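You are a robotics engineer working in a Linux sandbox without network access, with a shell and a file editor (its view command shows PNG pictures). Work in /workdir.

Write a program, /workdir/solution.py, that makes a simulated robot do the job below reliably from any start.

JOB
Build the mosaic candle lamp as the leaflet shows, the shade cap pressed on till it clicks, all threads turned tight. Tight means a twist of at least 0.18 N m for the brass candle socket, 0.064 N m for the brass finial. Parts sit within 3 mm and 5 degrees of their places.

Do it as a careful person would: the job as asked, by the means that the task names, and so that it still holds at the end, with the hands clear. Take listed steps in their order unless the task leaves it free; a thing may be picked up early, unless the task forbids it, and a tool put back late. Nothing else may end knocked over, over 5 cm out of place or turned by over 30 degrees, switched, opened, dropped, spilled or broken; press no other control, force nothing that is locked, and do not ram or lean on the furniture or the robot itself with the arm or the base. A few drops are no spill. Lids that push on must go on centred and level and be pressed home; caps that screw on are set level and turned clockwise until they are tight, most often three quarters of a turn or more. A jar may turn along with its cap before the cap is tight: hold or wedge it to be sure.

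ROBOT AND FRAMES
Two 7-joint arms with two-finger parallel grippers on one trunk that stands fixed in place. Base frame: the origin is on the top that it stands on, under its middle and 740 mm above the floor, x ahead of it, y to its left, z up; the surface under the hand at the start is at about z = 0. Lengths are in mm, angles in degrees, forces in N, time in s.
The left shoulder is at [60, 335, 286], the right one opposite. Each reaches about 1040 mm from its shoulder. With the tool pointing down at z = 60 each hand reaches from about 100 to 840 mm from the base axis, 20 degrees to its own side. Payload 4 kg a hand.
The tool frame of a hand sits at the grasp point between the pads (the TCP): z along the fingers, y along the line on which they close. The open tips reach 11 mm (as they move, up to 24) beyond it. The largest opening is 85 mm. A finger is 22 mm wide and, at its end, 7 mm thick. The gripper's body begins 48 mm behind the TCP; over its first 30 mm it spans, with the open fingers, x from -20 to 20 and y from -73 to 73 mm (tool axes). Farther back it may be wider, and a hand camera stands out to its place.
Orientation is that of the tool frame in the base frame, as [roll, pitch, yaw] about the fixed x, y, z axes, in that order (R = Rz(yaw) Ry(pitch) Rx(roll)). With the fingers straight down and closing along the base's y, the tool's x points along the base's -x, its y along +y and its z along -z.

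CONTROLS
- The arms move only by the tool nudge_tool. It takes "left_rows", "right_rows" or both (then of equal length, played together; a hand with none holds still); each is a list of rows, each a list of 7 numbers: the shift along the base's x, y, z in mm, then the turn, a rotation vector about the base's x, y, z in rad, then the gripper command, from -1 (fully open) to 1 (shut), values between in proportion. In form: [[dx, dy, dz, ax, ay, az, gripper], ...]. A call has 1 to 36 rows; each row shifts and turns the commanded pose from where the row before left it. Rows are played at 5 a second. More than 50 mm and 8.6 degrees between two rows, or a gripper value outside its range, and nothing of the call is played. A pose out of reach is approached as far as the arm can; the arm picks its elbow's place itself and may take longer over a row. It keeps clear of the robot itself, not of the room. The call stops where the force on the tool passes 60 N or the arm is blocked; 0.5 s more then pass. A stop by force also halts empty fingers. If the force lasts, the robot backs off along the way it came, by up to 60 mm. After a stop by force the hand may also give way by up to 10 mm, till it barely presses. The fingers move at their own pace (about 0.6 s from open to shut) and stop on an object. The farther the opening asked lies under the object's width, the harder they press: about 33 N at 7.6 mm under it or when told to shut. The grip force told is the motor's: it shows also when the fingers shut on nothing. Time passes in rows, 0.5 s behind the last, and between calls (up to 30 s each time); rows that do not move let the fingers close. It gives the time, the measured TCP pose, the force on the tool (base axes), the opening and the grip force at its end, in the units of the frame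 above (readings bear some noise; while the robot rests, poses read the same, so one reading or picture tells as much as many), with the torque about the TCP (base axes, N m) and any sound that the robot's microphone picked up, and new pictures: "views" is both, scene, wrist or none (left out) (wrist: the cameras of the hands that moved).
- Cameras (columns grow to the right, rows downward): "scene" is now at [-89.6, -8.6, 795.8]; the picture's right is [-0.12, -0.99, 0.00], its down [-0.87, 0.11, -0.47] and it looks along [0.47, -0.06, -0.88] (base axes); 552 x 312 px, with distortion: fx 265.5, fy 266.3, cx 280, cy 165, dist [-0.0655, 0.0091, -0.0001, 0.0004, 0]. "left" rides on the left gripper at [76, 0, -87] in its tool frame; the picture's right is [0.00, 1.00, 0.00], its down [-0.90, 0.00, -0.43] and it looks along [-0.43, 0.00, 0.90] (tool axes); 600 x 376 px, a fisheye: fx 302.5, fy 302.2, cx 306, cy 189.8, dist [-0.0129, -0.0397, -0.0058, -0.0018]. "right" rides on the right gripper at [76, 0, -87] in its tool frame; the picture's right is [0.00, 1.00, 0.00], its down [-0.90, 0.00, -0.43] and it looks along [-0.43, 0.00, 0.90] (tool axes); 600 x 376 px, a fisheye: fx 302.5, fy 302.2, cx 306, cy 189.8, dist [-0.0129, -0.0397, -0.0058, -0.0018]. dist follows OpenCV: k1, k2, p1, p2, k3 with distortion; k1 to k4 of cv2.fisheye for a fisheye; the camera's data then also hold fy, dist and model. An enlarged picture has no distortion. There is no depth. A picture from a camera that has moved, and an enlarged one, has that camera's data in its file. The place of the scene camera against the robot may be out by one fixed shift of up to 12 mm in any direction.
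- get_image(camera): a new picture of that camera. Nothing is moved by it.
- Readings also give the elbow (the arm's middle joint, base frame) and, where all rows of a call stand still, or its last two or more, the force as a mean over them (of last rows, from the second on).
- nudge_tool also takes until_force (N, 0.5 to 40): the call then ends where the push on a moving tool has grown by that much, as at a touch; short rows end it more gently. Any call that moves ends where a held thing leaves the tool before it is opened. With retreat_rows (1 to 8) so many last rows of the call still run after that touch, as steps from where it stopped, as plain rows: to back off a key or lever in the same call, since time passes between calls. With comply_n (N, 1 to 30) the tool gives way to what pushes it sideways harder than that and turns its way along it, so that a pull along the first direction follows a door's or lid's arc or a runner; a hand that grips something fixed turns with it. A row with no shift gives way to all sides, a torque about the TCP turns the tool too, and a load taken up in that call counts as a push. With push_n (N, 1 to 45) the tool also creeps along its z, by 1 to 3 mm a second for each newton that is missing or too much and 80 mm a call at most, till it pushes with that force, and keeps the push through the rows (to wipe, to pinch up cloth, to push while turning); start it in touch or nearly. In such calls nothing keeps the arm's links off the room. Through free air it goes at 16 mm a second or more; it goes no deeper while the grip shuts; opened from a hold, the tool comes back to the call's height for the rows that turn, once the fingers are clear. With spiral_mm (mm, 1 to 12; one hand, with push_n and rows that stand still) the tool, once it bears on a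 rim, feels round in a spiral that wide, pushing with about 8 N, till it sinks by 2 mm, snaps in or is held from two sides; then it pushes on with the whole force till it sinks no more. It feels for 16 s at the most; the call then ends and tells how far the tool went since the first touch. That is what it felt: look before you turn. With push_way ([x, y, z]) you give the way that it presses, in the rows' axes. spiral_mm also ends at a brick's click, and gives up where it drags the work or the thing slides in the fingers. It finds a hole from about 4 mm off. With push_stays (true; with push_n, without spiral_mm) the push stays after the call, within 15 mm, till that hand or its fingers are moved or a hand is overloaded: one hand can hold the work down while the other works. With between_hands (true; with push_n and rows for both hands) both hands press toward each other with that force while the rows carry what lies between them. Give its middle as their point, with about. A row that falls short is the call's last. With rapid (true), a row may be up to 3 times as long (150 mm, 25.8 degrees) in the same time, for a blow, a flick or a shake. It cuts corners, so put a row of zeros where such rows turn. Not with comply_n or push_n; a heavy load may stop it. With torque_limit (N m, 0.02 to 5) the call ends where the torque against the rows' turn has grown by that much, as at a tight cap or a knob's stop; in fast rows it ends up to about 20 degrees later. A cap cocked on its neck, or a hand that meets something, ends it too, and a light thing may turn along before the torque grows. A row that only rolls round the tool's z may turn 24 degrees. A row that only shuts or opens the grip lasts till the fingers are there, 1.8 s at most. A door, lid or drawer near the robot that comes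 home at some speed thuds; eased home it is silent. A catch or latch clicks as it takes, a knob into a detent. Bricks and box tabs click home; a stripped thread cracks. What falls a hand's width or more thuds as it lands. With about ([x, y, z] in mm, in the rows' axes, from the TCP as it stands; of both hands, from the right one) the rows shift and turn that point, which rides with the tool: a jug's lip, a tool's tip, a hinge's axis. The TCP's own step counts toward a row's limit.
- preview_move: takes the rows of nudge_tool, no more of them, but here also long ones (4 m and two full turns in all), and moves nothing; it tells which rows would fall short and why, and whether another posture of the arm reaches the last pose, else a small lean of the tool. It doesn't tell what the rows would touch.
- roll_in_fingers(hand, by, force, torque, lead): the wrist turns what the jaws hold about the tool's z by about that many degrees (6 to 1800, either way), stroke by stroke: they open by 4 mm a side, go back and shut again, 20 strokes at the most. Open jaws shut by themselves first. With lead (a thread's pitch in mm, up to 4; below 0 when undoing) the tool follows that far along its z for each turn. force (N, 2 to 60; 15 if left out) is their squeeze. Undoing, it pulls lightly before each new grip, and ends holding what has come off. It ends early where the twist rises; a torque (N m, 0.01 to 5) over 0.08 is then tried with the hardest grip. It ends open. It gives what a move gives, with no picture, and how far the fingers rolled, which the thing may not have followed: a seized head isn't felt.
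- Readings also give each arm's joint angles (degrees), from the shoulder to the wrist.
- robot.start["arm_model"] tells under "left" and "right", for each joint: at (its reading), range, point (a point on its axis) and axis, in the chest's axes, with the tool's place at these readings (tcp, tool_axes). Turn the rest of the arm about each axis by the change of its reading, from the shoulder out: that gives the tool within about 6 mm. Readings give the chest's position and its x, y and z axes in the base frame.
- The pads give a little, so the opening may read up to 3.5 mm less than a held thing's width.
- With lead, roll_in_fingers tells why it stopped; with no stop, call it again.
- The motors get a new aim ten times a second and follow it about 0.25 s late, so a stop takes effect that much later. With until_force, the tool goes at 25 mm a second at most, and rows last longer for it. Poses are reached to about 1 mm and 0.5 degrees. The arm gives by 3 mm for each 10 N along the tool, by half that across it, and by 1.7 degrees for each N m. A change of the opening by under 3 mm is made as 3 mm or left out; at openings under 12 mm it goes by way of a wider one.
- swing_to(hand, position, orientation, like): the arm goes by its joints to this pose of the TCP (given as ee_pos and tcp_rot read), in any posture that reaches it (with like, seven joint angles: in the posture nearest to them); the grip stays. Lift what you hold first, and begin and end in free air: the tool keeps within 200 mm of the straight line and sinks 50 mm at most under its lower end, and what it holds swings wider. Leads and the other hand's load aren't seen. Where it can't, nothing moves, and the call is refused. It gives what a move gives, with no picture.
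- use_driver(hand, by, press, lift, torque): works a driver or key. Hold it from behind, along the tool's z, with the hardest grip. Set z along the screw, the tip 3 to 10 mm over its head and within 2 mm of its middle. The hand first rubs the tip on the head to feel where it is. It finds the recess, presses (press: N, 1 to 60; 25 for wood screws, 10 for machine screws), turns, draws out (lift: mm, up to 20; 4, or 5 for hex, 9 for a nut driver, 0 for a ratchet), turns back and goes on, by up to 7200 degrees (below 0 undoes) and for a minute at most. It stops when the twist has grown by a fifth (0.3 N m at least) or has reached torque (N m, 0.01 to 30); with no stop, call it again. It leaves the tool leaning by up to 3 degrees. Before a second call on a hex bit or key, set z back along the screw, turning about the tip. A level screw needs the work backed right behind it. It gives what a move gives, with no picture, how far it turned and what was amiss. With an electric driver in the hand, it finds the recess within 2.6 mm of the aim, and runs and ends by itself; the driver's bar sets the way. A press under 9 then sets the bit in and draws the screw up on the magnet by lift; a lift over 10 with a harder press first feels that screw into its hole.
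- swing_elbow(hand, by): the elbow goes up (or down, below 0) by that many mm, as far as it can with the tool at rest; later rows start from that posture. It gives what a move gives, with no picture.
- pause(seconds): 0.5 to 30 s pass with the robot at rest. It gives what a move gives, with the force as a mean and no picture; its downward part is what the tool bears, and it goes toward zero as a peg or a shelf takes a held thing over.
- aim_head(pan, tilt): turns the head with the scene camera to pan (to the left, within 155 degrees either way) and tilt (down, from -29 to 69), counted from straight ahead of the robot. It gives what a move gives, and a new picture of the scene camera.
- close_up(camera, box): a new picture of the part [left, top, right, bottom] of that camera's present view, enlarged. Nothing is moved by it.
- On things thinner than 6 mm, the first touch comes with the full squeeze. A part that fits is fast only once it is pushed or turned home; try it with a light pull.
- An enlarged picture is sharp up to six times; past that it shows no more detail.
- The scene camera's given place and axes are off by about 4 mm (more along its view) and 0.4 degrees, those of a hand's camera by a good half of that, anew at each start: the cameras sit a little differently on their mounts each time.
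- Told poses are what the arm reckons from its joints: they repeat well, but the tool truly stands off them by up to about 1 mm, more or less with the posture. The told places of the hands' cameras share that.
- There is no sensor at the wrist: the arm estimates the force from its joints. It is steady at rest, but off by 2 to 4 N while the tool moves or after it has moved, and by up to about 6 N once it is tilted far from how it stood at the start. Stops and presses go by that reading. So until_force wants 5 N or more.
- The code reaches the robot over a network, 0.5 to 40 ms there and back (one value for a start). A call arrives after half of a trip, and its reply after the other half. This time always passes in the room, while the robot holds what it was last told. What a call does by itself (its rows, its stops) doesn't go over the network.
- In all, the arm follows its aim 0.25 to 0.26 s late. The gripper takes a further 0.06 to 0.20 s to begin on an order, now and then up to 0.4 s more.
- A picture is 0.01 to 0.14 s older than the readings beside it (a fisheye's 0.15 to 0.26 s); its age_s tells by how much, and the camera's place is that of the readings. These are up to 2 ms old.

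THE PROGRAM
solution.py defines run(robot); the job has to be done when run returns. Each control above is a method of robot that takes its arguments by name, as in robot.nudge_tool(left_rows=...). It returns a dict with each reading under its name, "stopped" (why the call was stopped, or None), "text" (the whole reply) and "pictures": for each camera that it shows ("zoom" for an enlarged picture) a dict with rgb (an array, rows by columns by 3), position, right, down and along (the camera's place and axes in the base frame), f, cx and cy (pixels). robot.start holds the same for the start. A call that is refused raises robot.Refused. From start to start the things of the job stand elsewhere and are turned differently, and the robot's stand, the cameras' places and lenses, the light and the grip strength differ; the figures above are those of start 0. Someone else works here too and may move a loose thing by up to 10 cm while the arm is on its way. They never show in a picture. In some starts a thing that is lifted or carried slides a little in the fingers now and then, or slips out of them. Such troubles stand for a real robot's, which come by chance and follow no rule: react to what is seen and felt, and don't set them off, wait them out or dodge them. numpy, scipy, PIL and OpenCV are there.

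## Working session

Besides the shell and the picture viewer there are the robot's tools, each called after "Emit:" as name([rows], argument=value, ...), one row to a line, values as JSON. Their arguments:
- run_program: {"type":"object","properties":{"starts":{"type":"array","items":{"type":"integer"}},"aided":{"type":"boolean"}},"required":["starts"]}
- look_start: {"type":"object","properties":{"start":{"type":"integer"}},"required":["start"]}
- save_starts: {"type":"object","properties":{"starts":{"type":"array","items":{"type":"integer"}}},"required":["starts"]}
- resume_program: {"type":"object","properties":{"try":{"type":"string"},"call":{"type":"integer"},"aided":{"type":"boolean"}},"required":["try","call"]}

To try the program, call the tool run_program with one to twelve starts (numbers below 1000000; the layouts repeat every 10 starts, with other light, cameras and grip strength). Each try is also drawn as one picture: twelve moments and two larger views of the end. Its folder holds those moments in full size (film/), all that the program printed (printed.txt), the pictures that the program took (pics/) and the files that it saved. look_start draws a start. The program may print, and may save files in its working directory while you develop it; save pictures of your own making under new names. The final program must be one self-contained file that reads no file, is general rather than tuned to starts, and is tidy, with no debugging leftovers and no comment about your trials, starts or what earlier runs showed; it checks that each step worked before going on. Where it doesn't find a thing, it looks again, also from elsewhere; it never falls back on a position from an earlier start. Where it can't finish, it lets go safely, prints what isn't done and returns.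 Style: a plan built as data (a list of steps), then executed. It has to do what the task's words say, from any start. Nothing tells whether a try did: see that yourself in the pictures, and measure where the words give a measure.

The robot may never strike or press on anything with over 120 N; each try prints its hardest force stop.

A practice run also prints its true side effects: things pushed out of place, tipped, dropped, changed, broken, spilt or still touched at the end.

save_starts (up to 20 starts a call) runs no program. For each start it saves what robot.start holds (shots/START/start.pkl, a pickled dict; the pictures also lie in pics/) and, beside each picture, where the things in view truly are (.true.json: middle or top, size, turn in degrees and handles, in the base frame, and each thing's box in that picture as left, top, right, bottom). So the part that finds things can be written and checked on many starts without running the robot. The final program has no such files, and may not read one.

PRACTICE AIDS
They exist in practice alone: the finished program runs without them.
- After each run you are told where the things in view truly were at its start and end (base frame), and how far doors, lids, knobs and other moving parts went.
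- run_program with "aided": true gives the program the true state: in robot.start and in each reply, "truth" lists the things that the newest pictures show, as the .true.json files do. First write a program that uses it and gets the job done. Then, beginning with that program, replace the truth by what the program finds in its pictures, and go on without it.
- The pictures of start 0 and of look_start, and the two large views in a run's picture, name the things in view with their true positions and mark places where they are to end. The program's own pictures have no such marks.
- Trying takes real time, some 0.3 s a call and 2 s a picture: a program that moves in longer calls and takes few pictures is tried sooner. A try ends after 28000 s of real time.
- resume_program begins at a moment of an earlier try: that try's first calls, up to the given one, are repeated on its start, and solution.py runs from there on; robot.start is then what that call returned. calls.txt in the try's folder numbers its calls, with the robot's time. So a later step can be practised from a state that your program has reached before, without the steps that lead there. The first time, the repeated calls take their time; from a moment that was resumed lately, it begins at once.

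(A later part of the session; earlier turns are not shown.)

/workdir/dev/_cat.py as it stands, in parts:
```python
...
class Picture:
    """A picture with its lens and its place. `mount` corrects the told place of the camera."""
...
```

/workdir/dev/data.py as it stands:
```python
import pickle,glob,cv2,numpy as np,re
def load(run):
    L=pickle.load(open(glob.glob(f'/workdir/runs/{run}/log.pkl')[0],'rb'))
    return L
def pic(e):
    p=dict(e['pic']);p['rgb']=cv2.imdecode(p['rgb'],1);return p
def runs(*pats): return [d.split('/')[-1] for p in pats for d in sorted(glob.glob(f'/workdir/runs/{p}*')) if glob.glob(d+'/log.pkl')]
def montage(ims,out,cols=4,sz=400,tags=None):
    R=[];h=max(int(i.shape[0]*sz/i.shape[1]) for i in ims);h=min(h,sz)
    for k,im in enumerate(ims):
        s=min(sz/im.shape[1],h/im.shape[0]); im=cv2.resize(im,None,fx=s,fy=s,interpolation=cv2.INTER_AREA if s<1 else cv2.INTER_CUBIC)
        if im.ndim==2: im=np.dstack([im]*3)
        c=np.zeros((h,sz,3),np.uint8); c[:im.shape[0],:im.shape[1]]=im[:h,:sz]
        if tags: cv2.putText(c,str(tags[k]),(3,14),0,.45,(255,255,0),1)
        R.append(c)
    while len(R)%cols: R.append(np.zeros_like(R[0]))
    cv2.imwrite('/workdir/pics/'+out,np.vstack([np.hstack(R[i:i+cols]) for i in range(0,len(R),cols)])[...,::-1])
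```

View /workdir/pics/leaf3.png

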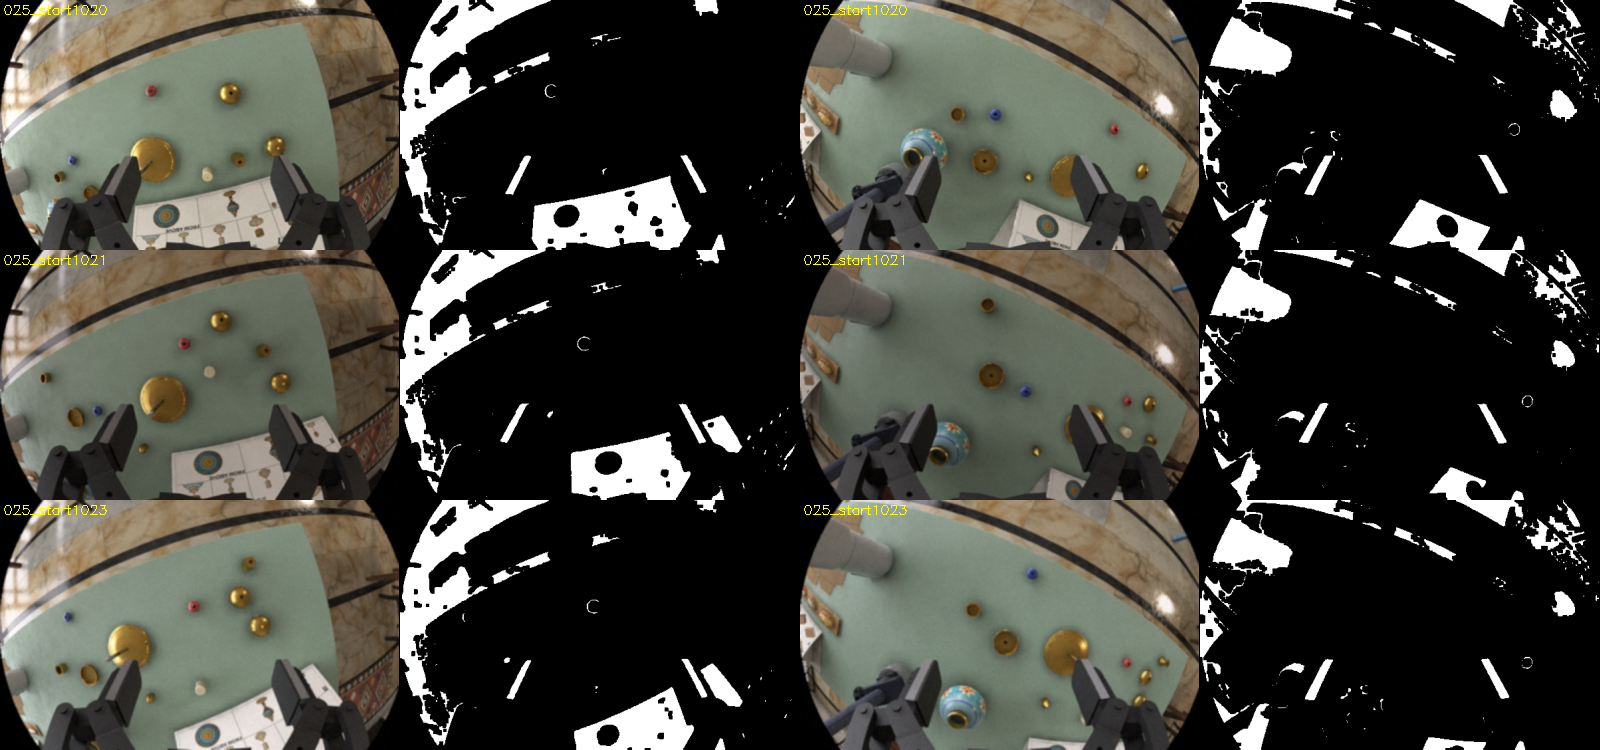

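```bash
cd /workdir/dev && cat > leaf4.py <<'E'
from lib import *
ims=[];tags=[]
for s in range(10,20):
    d=pickle.load(open(f'../shots/{s}/start.pkl','rb'))
    P=Picture(d['pictures']['scene']);m=np.uint8(P.rgb).copy();m[P.paper>.5]=(255,255,0);m[P.foreign<.5]=(0,90,0)
    ims+=[np.uint8(P.rgb),m];tags+=[s,'']
montage(ims,'leaf4.png',4,400,tags)
E
python leaf4.py
```

```text
(no output)
```

View /workdir/pics/leaf4.png

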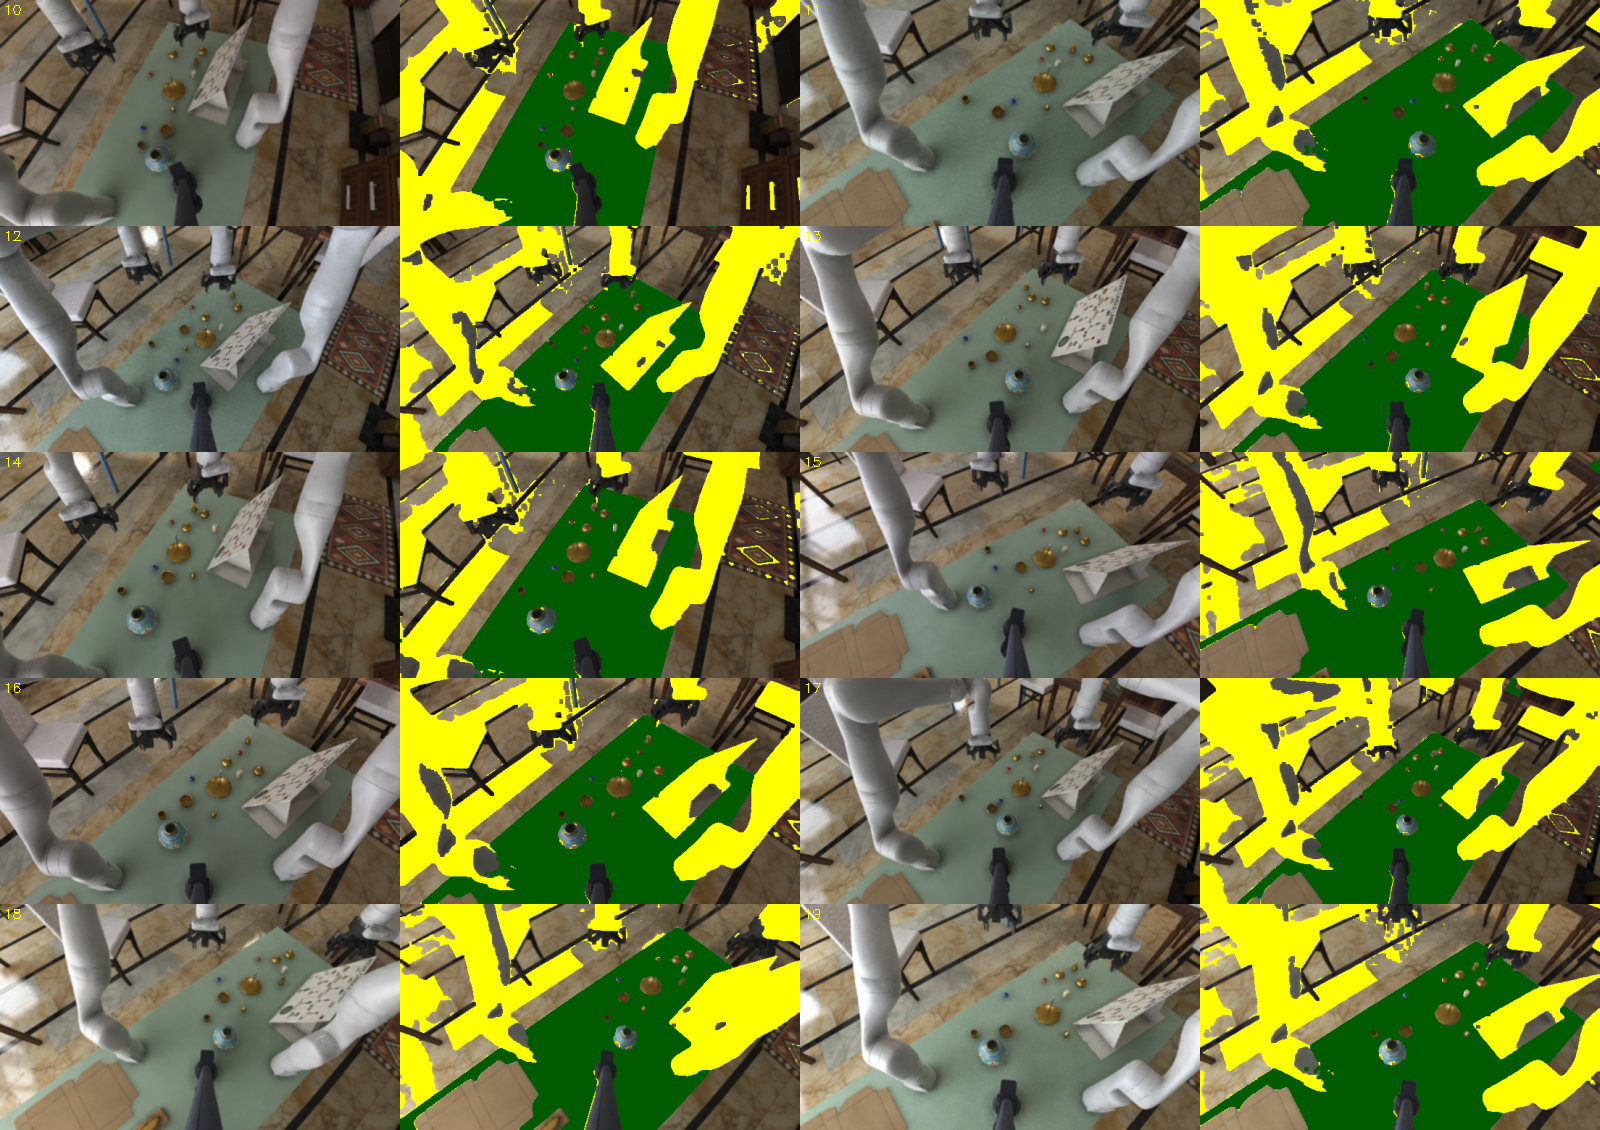

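```bash
cd /workdir && cat mk.sh && wc -l src/*.py dev/*.py && cat src/a_parts.py
```

```text
#!/bin/bash
# usage: mk.sh [final | extra dev files...]
cd /workdir
if [ "$1" = final ]; then cat src/?_*.py > solution.py; else cat src/?_*.py dev/spy.py "$@" > solution.py; fi
python -m py_compile solution.py && wc -l solution.py
   208 src/a_parts.py
   326 src/b_vision.py
   434 src/c_arm.py
   531 src/d_job.py
  1499 dev/_cat.py
    48 dev/ba.py
    54 dev/ba2.py
    19 dev/ba3.py
    35 dev/bench.py
    14 dev/bend.py
    17 dev/cal.py
    17 dev/data.py
    21 dev/drop.py
    19 dev/e1.py
    12 dev/e10.py
    34 dev/e11.py
    29 dev/e12.py
    38 dev/e2.py
    36 dev/e3.py
    15 dev/e4.py
    13 dev/e5.py
    39 dev/e6.py
    12 dev/e7.py
    24 dev/e8.py
    20 dev/e9.py
    23 dev/held.py
    24 dev/held2.py
    20 dev/held3.py
    15 dev/leaf.py
     9 dev/leaf2.py
     7 dev/leaf3.py
     7 dev/leaf4.py
    21 dev/lib.py
    11 dev/mont.py
    30 dev/neck.py
    27 dev/onl.py
    25 dev/onl2.py
    17 dev/onl3.py
    20 dev/rec.py
    28 dev/rec2.py
    19 dev/rect.py
    17 dev/rect2.py
    14 dev/rep.py
    84 dev/spy.py
   192 dev/truth_job.py
    82 dev/xlib.py
  4206 total
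"""Builds the mosaic candle lamp with the right arm; the left one steadies the cap for the finial.

Lengths are in mm, angles in degrees, forces in N. Poses are 4 x 4 frames in the base frame.
"""
from dataclasses import dataclass
from functools import cached_property
from itertools import product
from typing import Callable

import cv2
import numpy as np
from scipy import ndimage
from scipy.spatial import ConvexHull
from scipy.spatial.transform import Rotation


# ------------------------------------------------------------------ geometry

UP = np.array([0.0, 0.0, 1.0])


def unit(v):
    return v / (np.linalg.norm(v, axis=-1, keepdims=True) + 1e-12)


def spin(axis, degrees):
    return cv2.Rodrigues(np.radians(degrees) * np.asarray(axis, float))[0]


def rotvec(rotation):
    return Rotation.from_matrix(rotation).as_rotvec()


def frame(position=(0, 0, 0), rotation=np.eye(3)):
    pose = np.eye(4)
    pose[:3, :3], pose[:3, 3] = rotation, position
    return pose


def place(pose, points):
    return points @ pose[:3, :3].T + pose[:3, 3]


def local(pose, points):
    return (points - pose[:3, 3]) @ pose[:3, :3]


def shifted(pose, shift):
    return frame(pose[:3, 3] + shift, pose[:3, :3])


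def at_height(pose, z):
    return shifted(pose, UP * (z - pose[2, 3]))


def turned(pose, rotation, pivot):
    return frame(pivot + rotation @ (pose[:3, 3] - pivot), rotation @ pose[:3, :3])


def moved_spheres(pose, spheres):
    return np.column_stack([place(pose, spheres[:, :3]), spheres[:, 3]])


def headroom(spheres):
    """How far spheres (x, y, z, radius) stay above the table."""
    return (spheres[:, 2] - spheres[:, 3]).min()


def tilt_of(pose):
    return np.degrees(np.arccos(np.clip(pose[2, 2], -1, 1)))


def apart(a, b):
    """Level distance between two poses."""
    return np.linalg.norm(a[:2, 3] - b[:2, 3])


def tool_pose(position, heading, lean=0.0):
    """The tool with its camera facing `heading`, and its fingers raised that way by `lean`."""
    return frame(position, spin(UP, heading) @ spin([0, 1, 0], 180 - lean))


# ------------------------------------------------------------------ the parts

@dataclass(eq=False)
class Part:
    """A turned part. Its frame sits in the middle of its base, with z along its axis."""
    name: str
    colour: str
    section: list        # corners (radius, height) of its half section, anticlockwise
    rests: tuple = ()    # the tilts at which it can lie when it has fallen
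    width: float = 0     # the opening at which the fingers hold it
    waist: float = 0     # height at which the fingers meet it
    grasp: float = 0     # height of the TCP when it is picked up
    entry: float = 0     # height of its base when it first meets the lamp
    seat: float = 0      # height of its base in the finished lamp
    proud: float = 0     # how far above its seat it stays until it is pressed or screwed home
    pitch: float = 0     # of its thread
    play: float = 0.15   # how far it is likely to sit off the axis
    onto: "Part" = None  # the part whose axis it shares

    CELL, MARGIN = 0.25, 50

    @cached_property
    def corners(self):
        return np.array(self.section, float)

    @property
    def radius(self):
        return self.corners[:, 0].max()

    @property
    def height(self):
        return self.corners[:, 1].max()

    @cached_property
    def field(self):
        """Signed distance from the half section, by height and radius."""
        size = (np.array([self.height + 2 * self.MARGIN, self.radius + self.MARGIN]) / self.CELL).astype(int)
        solid = np.zeros(size, np.uint8)
        cv2.fillPoly(solid, [np.int32((self.corners + [0, self.MARGIN]) / self.CELL * 16)], 1, shift=4)
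        outside, inside = (cv2.distanceTransform(mask, cv2.DIST_L2, 0) for mask in (1 - solid, solid))
        return (outside - inside) * self.CELL

    def distance(self, points):
        """Signed distance of points given in the part's frame."""
        cell = np.stack([points[..., 2] + self.MARGIN, np.hypot(points[..., 0], points[..., 1])], -1) / self.CELL
        near = np.clip(cell, 0, np.array(self.field.shape) - 1)
        index = np.rint(near).astype(int)
        return self.field[index[..., 0], index[..., 1]] + np.linalg.norm(cell - near, axis=-1) * self.CELL

    @cached_property
    def middle(self):
        """Its centre of mass."""
        rows, columns = np.nonzero(self.field < 0)
        return UP * (np.average(rows, weights=columns) * self.CELL - self.MARGIN)

    @cached_property
    def footing(self):
        """The tilt from which it still falls back on its base."""
        return np.degrees(np.arctan2(self.corners[self.corners[:, 1] == 0, 0].max(), self.middle[2]))

    @cached_property
    def spheres(self):
        """Points (x, y, z, radius 0) all over its convex hull, for checking clearances."""
        both = np.vstack([self.corners, self.corners * [-1, 1]])
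        angles = np.radians(np.arange(0, 360, 30))
        return np.array([(r * np.cos(a), r * np.sin(a), z, 0)
                         for r, z in both[ConvexHull(both).vertices] if r > 0 for a in angles])

    def on_table(self, rotation, point):
        """Its pose when it touches the table, so turned, with its middle over that point."""
        r, z = self.corners.T
        lowest = (z * rotation[2, 2] - r * np.hypot(*rotation[:2, 2])).min()
        return frame(np.r_[(point - rotation @ self.middle)[:2], -lowest], rotation)

    def attitudes(self):
        """Every way in which it can lie on the table, upright first."""
        return [spin(UP, way) @ spin([0, 1, 0], tilt)
                for tilt in (0, *self.rests) for way in (range(0, 360, 15) if tilt % 180 else [0])]


BEAD = [(4.5, 1.3), (5.7, 0), (7, 0), (10.9, 1.7), (12.7, 5), (13.5, 9), (12.7, 13), (10.9, 16.3), (7, 18), (4.5, 18)]
GLOBE = [(30.5, 18.1), (36.4, 22.3), (41.6, 27.3), (46, 32.9), (49.7, 38.9), (52.4, 45.4), (53.8, 52.5), (54, 58.8),
         (53.3, 65.5), (51.3, 72.7), (48.3, 78.5), (45.2, 84.9), (41.2, 90.7), (35.6, 95.3), (29.6, 99.5)]

FOOT = Part("foot", "brass",
            [(0, 0), (57, 0), (58, 6), (51.2, 10.5), (40, 15), (26, 18), (4, 18), (4, 134.3), (3.4, 136), (0, 136)])
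DOME = Part("dome", "brass",
            [(4.5, 1.3), (5.7, 0), (26, 0), (26, 8.7), (20, 17.1), (8.2, 24), (4.5, 24)],
            rests=(90, 150, 180), width=51, waist=4, grasp=24, entry=136, seat=18, onto=FOOT)
BLUE = Part("blue bead", "blue", BEAD,
            rests=(70, 90, 110, 180), width=26, waist=9, grasp=26, entry=136, seat=42, onto=FOOT)
BALUSTER = Part("baluster", "brass",
                [(4.5, 1.3), (5.7, 0), (10, 0), (16, 10.3), (16.6, 16.6), (8, 31.2), (7.7, 37), (11.6, 41),
                 (12.1, 44.3), (4.5, 44.3)],
                rests=(60, 99, 180), width=32, waist=14, grasp=33, entry=136, seat=60, onto=FOOT)
RED = Part("red bead", "red", BEAD,
           rests=(70, 90, 110, 180), width=26, waist=9, grasp=26, entry=136, seat=104, onto=FOOT)
RING = Part("shade ring", "brass",
            [(4.5, 1.3), (5.7, 0), (27.7, 0), (29.1, 1.4), (29.2, 15), (27.2, 15), (26, 3.9), (4.5, 3.9)],
            rests=(90, 180), width=57.3, waist=8, grasp=22, entry=136, seat=122, onto=FOOT)
SOCKET = Part("candle socket", "brass",
              [(0, 12), (4, 12), (4, 1.3), (5.3, 0), (15.6, 0), (16.5, 29), (13.5, 29), (12.4, 15), (0, 15)],
              rests=(88, 180), width=32, waist=19, grasp=38, entry=136, seat=126, proud=7.5, pitch=1.25, onto=FOOT)
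CANDLE = Part("candle", "cream",
              [(0, 0), (10.7, 0), (12, 1.3), (12, 32), (11.3, 38.3), (0.6, 38.3), (0.6, 43), (0, 43)],
              rests=(90, 180), width=23.6, waist=22, grasp=46, entry=155, seat=141, play=0.3, onto=FOOT)
SHADE = Part("shade", "mosaic",
             [(21.6, 0), (24, 0), (24, 14), *GLOBE, (21.9, 104), (21.9, 116.6), (19, 118), (18, 118), (18, 102.5),
              (21.6, 99.5)],
             rests=(56, 73, 90, 107, 124, 180), width=43.6, waist=112, grasp=125, entry=184, seat=126, play=2,
             onto=FOOT)
CAP = Part("shade cap", "brass",
           [(0, 13), (22.3, 12), (22.3, 1.5), (23.8, 0), (26, 0), (26, 13.2), (25.3, 15), (20.8, 22.3), (8.5, 27.3),
            (2.4, 27.3), (2.2, 36.6), (0, 36.6)],
           rests=(90, 141), width=52, waist=8, grasp=25, entry=244, seat=233, proud=1.3, play=0.5, onto=SHADE)
FINIAL = Part("finial", "brass",
              [(0, 10), (2.6, 10), (2.6, 1.3), (3.8, 0), (8.8, 0), (10, 1.2), (10, 12), (11.7, 16), (12.3, 20.5),
               (9.8, 26.3), (1, 39.3), (0, 39.3)],
              rests=(83, 118), width=24.4, waist=20, grasp=34, entry=269, seat=260, proud=6.5, pitch=1, onto=CAP)
PARTS = [FOOT, DOME, BLUE, BALUSTER, RED, RING, SOCKET, CANDLE, SHADE, CAP, FINIAL]

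TINTS = {"brass": (0.14, -0.16), "red": (0.37, 0.03), "blue": (-0.01, 0.25), "cream": (0.06, -0.02),
         "mosaic": (-0.01, 0.03)}      # red and blue against green, counted from the table's tint

# The leaflet is an easel. Its frame sits in the middle of its lower front edge, with x out of the front.
LEAFLET_WIDTH, LEAFLET_HEIGHT, LEAFLET_DEPTH, LEAFLET_RAKE = 420, 265, 193, 134
```

```bash
cd /workdir && cat src/b_vision.py
```

```text
# ------------------------------------------------------------------ pictures

class Picture:
    """A picture with its lens and its place. `mount` corrects the told place of the camera."""

    def __init__(self, data, mount=np.eye(4), table=None):
        self.rgb = cv2.GaussianBlur(data["rgb"].astype(np.float32), (0, 0), 0.7)
        self.told = frame(data["position"], np.column_stack([data["right"], data["down"], data["along"]]))
        self.pose = self.told @ mount
        self.focal = np.array([data["f"], data.get("fy", data["f"])], float)
        self.centre = np.array([data["cx"], data["cy"]], float)
        self.size = np.array(self.rgb.shape[1::-1])
        # The lens, as a table from the angle off its axis to the distance from the picture's centre.
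        self.angles = np.linspace(0, 1.2, 1200)
        k = data.get("dist", [0, 0])
        if data.get("model") == "fisheye":
            self.radii = self.angles * np.polyval([*k[::-1], 1], self.angles ** 2)
        else:
            self.radii = np.tan(self.angles) * np.polyval([k[1], k[0], 1], np.tan(self.angles) ** 2)
        self.table = self.commonest_tint() if table is None else table

    @property
    def eye(self):
        return self.pose[:3, 3]

    def project(self, points):
        x, y, z = np.moveaxis(local(self.pose, points), -1, 0)
        off = np.hypot(x, y) + 1e-9
        radius = np.interp(np.arctan2(off, z), self.angles, self.radii, right=50) / off
        return np.stack([x * radius, y * radius], -1) * self.focal + self.centre

    def point_at(self, pixel, z):
        """Where the ray through a pixel meets that height."""
        off = (np.asarray(pixel) - self.centre) / self.focal
        angle = np.interp(np.linalg.norm(off), self.radii, self.angles)
        ray = self.pose[:3, :3] @ np.r_[unit(off) * np.sin(angle), np.cos(angle)]
        return self.eye + ray * (z - self.eye[2]) / min(ray[2], -0.05)

    def grain(self, point):
        """The size of a pixel at a point."""
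        ray = unit(point - self.eye)
        steps = np.linalg.svd(ray[None])[2][1:]
        return 1 / max(np.linalg.norm(self.project(point + steps) - self.project(point), axis=1).min(), 0.05)

    def shows(self, points, margin=2):
        pixels = self.project(points)
        return ((pixels >= margin) & (pixels < self.size - margin)).all(-1)

    def sample(self, image, points):
        pixels = self.project(points).astype(np.float32).reshape(-1, points.shape[-2], 2)
        values = cv2.remap(image, pixels, None, cv2.INTER_LINEAR, borderMode=cv2.BORDER_REPLICATE)
        return values.reshape(points.shape[:-1] + image.shape[2:])

    @cached_property
    def tint(self):
        """Red and blue against green, free of the brightness."""
        return (self.rgb[..., ::2] - self.rgb[..., 1:2]) / (self.rgb.sum(-1, keepdims=True) + 12)

    def commonest_tint(self):
        """The tint of the table: the least red one among those that fill much of the picture."""
        tints = cv2.blur(self.tint, (5, 5))[self.rgb.sum(-1) > 150]
        counts, reds, blues = np.histogram2d(*tints.T, bins=80, range=[(-0.2, 0.2)] * 2)
        counts = ndimage.gaussian_filter(counts, 1.5)
        i, j = np.argwhere((counts == ndimage.maximum_filter(counts, 5)) & (counts >= 0.3 * counts.max()))[0]
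        return np.median(tints[np.linalg.norm(tints - [reds[i], blues[j]], axis=1) < 0.025], axis=0)

    @cached_property
    def foreign(self):
        """0 where the picture shows the bare table, 1 where it shows something else."""
        off = np.linalg.norm(cv2.GaussianBlur(self.tint, (0, 0), 0.6) - self.table, axis=-1)
        level = np.maximum(0.4 * cv2.dilate(off, np.ones((5, 5))), 0.038)
        mask = np.maximum(np.clip(1.5 * off / level - 1, 0, 1), self.rgb.sum(-1) < 70).astype(np.float32)
        return ndimage.grey_closing(mask, 5)

    @cached_property
    def paper(self):
        """1 where the picture is as pale as paper."""
        pale = np.linalg.norm(self.tint - self.table - [0.055, 0.04], axis=-1) < 0.045
        bright = self.rgb.sum(-1) > 0.8 * np.median(self.rgb.sum(-1))
        return ndimage.grey_closing(np.float32(pale & bright), 5)

    @cached_property
    def features(self):
        """Two colour differences and a little of the brightness, in which edges are sought."""
        return np.dstack([self.rgb[..., ::2] - self.rgb[..., 1:2], 0.4 * self.rgb[..., 1]])

    def patches(self):
        """Whatever lies on the table with table round it: (point, radius, colour), the largest first."""
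        gaps, _ = ndimage.label(self.foreign < 0.5)
        mask = np.bincount(gaps.ravel())[gaps] < 150
        depth = cv2.distanceTransform(np.uint8(mask | (gaps == 0)), cv2.DIST_L2, 5)
        peaks = np.argwhere((depth >= 2.5) & (depth == cv2.dilate(depth, np.ones((5, 5)))))
        angles = np.radians(np.arange(0, 360, 10))
        circle, taken = np.column_stack([np.sin(angles), np.cos(angles)]), []
        for peak in sorted(peaks, key=lambda peak: -depth[tuple(peak)]):
            size = depth[tuple(peak)]
            round_ = ndimage.map_coordinates(self.foreign, (peak + circle * (1.5 * size + 3)).T, order=0, cval=1)
            if round_.mean() > 0.6 or any(np.linalg.norm(peak - other) < 1.3 * reach for other, reach in taken):
                continue
            taken.append((peak, size))
            inside = np.int32(peak + circle * size * np.array([0.3, 0.55, 0.8])[:, None, None]).reshape(-1, 2)
            tint = np.median(self.tint[tuple(np.clip(inside, 0, self.size[::-1] - 1).T)], axis=0) - self.table
            point = self.point_at(peak[::-1], 12)
            yield point, size * self.grain(point), min(TINTS, key=lambda name: np.linalg.norm(tint - TINTS[name]))


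# ------------------------------------------------------------------ fitting parts to pictures

@dataclass
class Outline:
    """Points on the edges that a part shows, with their directions across the edge."""
    points: np.ndarray
    normals: np.ndarray
    outer: np.ndarray      # whether the background lies beside the point


def outline(part, pose, eye, hiders=(), count=60):
    """The silhouette and the creases of a part, without what it or the `hiders` cover."""
    eye_here = local(pose, eye)
    away, bearing = np.hypot(*eye_here[:2]) + 1e-6, np.arctan2(eye_here[1], eye_here[0])
    spacing = 2 * np.pi * max(part.radius, 16) / count
    corners = part.corners
    sides = np.roll(corners, -1, axis=0) - corners
    faces = unit(sides[:, ::-1] * [1, -1])
    rows = []      # radius, height, bearing from the eye's, and the edge's direction (outward, round, up)
    for i, (corner, side, face) in enumerate(zip(corners, sides, faces)):
        if corner[0] == 0 and side[0] == 0:
            continue
        level = corner - [0, eye_here[2]]
        if abs(face @ level) < abs(face[0] * away):
            graze, steps = np.arccos(face @ level / (face[0] * away)), int(np.linalg.norm(side) / spacing) + 1
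            rows += [(*(corner + side * (k + 0.5) / steps), sign * graze, side[0], 0, side[1])
                     for k in range(steps) for sign in (-1, 1)]
        if corner[0] > 0:
            round_ = np.linspace(0, 2 * np.pi, max(int(2 * np.pi * corner[0] / spacing), 24), endpoint=False)
            this, last = (f @ level < f[0] * away * np.cos(round_) for f in (face, faces[i - 1]))
            sharp = face @ faces[i - 1] < 0.75 and side @ faces[i - 1] < 0
            rows += [(*corner, angle, 0, 1, 0) for angle in round_[(this != last) | (this & last & sharp)]]
    r, z, angle, outward, round_, up = np.array(rows).T
    cos, sin = np.cos(angle + bearing), np.sin(angle + bearing)
    points = np.column_stack([r * cos, r * sin, z])
    rays = unit(eye_here - points)
    normals = unit(np.cross(rays, np.column_stack([outward * cos - round_ * sin, outward * sin + round_ * cos, up])))

    path = rays[:, None] * np.arange(1, 2.5 * part.radius + part.height, 1.5 + spacing / 8)[:, None]
    visible = part.distance(points[:, None] + path).min(1) > -0.4
    points, normals, path = points[visible], normals[visible], path[visible]
    beside = [part.distance((points + side * normals)[:, None] - path + path[:, :1]).min(1) for side in (-1.2, 1.2)]
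    normals *= np.where(beside[1] >= beside[0], 1, -1)[:, None]
    points, normals, outer = place(pose, points), normals @ pose[:3, :3].T, np.maximum(*beside) > 0.5
    for other, other_pose in hiders:
        path = points[:, None] + unit(eye - points)[:, None] * np.arange(1, 330, 3)[:, None]
        visible = other.distance(local(other_pose, path)).min(1) > -0.3
        points, normals, outer = points[visible], normals[visible], outer[visible]
    return Outline(points, normals, outer)


def edge_profiles(picture, edges, span, rough=False):
    """How strong an edge is at each offset across the outline: offsets, and strengths from 0 to 1.

    With `rough`, only the borders against the table count.
    """
    step = max(picture.grain(edges.points.mean(0)) * 0.7, span / 30)
    offsets = np.arange(-int(span / step) - 10, int(span / step) + 11) * step
    across = edges.points[:, None] + edges.normals[:, None] * offsets[:, None]
    if rough:
        fall = -ndimage.gaussian_filter1d(picture.sample(picture.foreign, across), 1.3, axis=1, order=1)
        return offsets, np.clip(4 * fall, 0, 1) * (edges.outer & picture.shows(edges.points, 6))[:, None]
    values = picture.sample(picture.features, across)
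    slope = np.linalg.norm(ndimage.gaussian_filter1d(values, 1.3, axis=1, order=1), axis=-1)
    slope /= ndimage.gaussian_filter1d(values[..., 2], 2, axis=1) + 12
    crest = ndimage.maximum_filter1d(slope, 9, axis=1)
    peak = slope - ndimage.grey_opening(slope, (1, 15))
    strength = (slope / (crest + 1e-9)) ** 4 * peak ** 2 / (peak ** 2 + 0.035 ** 2)
    strength[:, :3] = strength[:, -3:] = 0
    return offsets, strength * picture.shows(edges.points, 6)[:, None]


def rigid_rates(edges, pivot):
    """How a shift (mm) and a turn (rad) about the pivot move each point across its edge."""
    return np.hstack([edges.normals, np.cross(edges.points - pivot, edges.normals)])


def nudged(pose, change, pivot):
    return shifted(turned(pose, cv2.Rodrigues(change[3:])[0], pivot), change[:3])


def pull_to_edges(sets, slack, done, reach):
    """The change of the unknowns that brings outlines onto edges.

    Each set holds offsets, strengths and rates. `slack` is how far each unknown is trusted to
    stay from its first value, and `done` how far it has already gone.
    """
    change = np.zeros(len(slack))
    for blur in np.geomspace(reach, reach / 3, 6):
        normal, pull = np.diag(1 / slack ** 2), -(done + change) / slack ** 2
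        for offsets, strength, rates in sets:
            step = offsets[1] - offsets[0]
            width = max(blur, 1.5 * step)
            misses = offsets - (rates @ change)[:, None]
            weights = strength * np.exp(-0.5 * (misses / width) ** 2)
            total = weights.sum(1) + 1e-9
            trust = total / (total + 1.0) / (width + 0.3) ** 2
            normal += rates.T @ (rates * trust[:, None])
            pull += rates.T @ (trust * (weights * misses).sum(1) / total)
        change += np.linalg.solve(normal, pull)
    return change


UPRIGHT = np.array([10, 10, 1e-3, 1e-6, 1e-6, 1e-6])     # slack of a part that stands on a known height
FALLEN = np.array([10, 10, 0.7, 0.03, 0.03, 0.5])


def refine(part, pose, pictures, slack, hiders=(), reach=2.0):
    """The nearby pose whose outline lies best on the edges in the pictures."""
    done = np.zeros(6)
    for reach in (reach, reach / 2, reach / 4, 0.4):
        pivot, sets = place(pose, UP * part.height / 2), []
        for picture in pictures:
            edges = outline(part, pose, picture.eye, hiders, 90)
            if len(edges.points):
                sets.append((*edge_profiles(picture, edges, 2.5 * reach + 0.5), rigid_rates(edges, pivot)))
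        change = pull_to_edges(sets, slack, done, reach)
        pose, done = nudged(pose, change, pivot), done + change
    return pose


def agreement(part, pose, picture, hiders=()):
    """For each point of the outline, how well the picture has an edge there; and the outline."""
    edges = outline(part, pose, picture.eye, hiders, 90)
    if len(edges.points) == 0:
        return np.zeros(0), edges
    offsets, strength = edge_profiles(picture, edges, 1.0)
    width = 0.35 + 0.5 * (offsets[1] - offsets[0])
    return (strength * np.exp(-0.5 * (offsets / width) ** 4)).max(1), edges


def grid(span, step, first=(1, 0, 0), second=(0, 1, 0)):
    ticks = np.arange(-int(span / step), int(span / step) + 1) * step
    return (ticks[:, None, None] * np.array(first) + ticks[None, :, None] * np.array(second)).reshape(-1, 3)


def standing_out(picture, edges, shifts):
    """For each shift of an outline, how well it has something inside it and the table outside."""
    if edges.outer.sum() < 8:
        return np.zeros(len(shifts))
    points, normals = edges.points[edges.outer], edges.normals[edges.outer]
    gap = max(1.0, 1.3 * picture.grain(points[0]))
    inside, outside = (picture.sample(picture.foreign, shifts[:, None] + (points + side * normals))
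                       for side in (-gap - 1.2, gap))
    return (inside * (1.25 - outside) * picture.shows(shifts[:, None] + points)).mean(1) - 0.25


def scan_table(part, pose, picture, span, step, hiders=()):
    """The level shift of a pose at which it stands out best from the table: (score, pose)."""
    shifts = grid(span, step)
    scores = standing_out(picture, outline(part, pose, picture.eye, hiders, 36), shifts)
    return scores.max(), shifted(pose, shifts[scores.argmax()])


def likeness(part, pose, pictures):
    """How well the pictures show this part, so posed, on the table. Holes, studs and wicks count extra."""
    marks = []
    for picture in pictures:
        matches, edges = agreement(part, pose, picture)
        details = matches[np.linalg.norm(local(pose, edges.points)[:, :2], axis=1) < 6]
        marks.append((matches.mean() + standing_out(picture, edges, np.zeros((1, 3)))[0]) / 2
                     + 0.2 * np.clip((details - 0.45).sum() / 20, -1, 1))
    return np.mean(marks)


def recognise(parts, pictures, point, fallen):
    """Which of the parts the pictures show near a point, and how it lies: (likeness, part, pose)."""
    eye, found = pictures[0].eye, []
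    for part in parts:
        guesses = []
        for rotation in part.attitudes()[:None if fallen else 1]:
            height = place(part.on_table(rotation, point), part.middle)[2]
            pose = part.on_table(rotation, point + (eye - point) * (height - point[2]) / (eye[2] - point[2]))
            guesses.append(scan_table(part, pose, pictures[0], 7 + part.height / 8, 1.3))
        ranked = sorted(guesses[1:], key=lambda guess: -guess[0])
        for _, pose in guesses[:1] + ranked[:12] + [guess for guess in ranked[12:] if tilt_of(guess[1]) > 179]:
            upright = tilt_of(pose) < 1
            pose = refine(part, pose, pictures, UPRIGHT if upright else FALLEN, reach=2.5)
            found.append((likeness(part, pose, pictures) + 0.02 * upright, part, pose))
    return max(found, key=lambda entry: entry[0])


def fit_near(part, pose, picture, shifts, slack, hiders=()):
    """A part against any background, within those shifts of a pose: (agreement, pose)."""
    edges = outline(part, pose, picture.eye, hiders, 50)
    if len(edges.points) < 8:
        return 0.0, pose
    gap = max(0.6, 1.5 * picture.grain(pose[:3, 3]))
    one, two = (picture.sample(picture.features, shifts[:, None] + (edges.points + side * edges.normals))
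                for side in (-gap, gap))
    contrast = np.linalg.norm(one - two, axis=-1) / (one[..., 2] + two[..., 2] + 24)
    scores, tries = (contrast / (contrast + 0.12)).mean(1), [pose]
    for _ in range(3):
        best = shifts[scores.argmax()]
        tries.append(shifted(pose, best))
        scores[np.linalg.norm(shifts - best, axis=1) < 3] = 0
    tries = [refine(part, each, [picture], slack, hiders, reach=1.2) for each in tries]
    matches = [agreement(part, each, picture, hiders)[0] for each in tries]
    return max(zip([each.sum() / max(len(each), 8) for each in matches], tries), key=lambda fit: fit[0])


def calibrate(pictures, foot):
    """From pictures of the foot taken all round it: the camera's mount, and the foot's pose."""
    slack, done = np.array([10, 10, 3, 3, 4, 0.005, 0.005, 0.005]), np.zeros(8)
    mount, start = np.eye(4), foot[:2, 3]
    for reach in (7.0, 4.0, 2.0, 1.0, 0.6, 0.4):
        sets = []
        for picture in pictures:
            picture.pose = picture.told @ mount
            edges = outline(FOOT, foot, picture.eye, count=120)
            rates = rigid_rates(edges, picture.eye)
            axes = picture.pose[:3, :3]
            sets.append((*edge_profiles(picture, edges, 2.5 * reach + 0.5, rough=reach > 1),
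                         np.hstack([rates[:, :2], -rates[:, :3] @ axes, -rates[:, 3:] @ axes])))
        done += pull_to_edges(sets, slack, done, reach)
        foot = frame(np.r_[start + done[:2], 0])
        mount = frame(done[2:5], cv2.Rodrigues(done[5:])[0])
    return mount, foot
```

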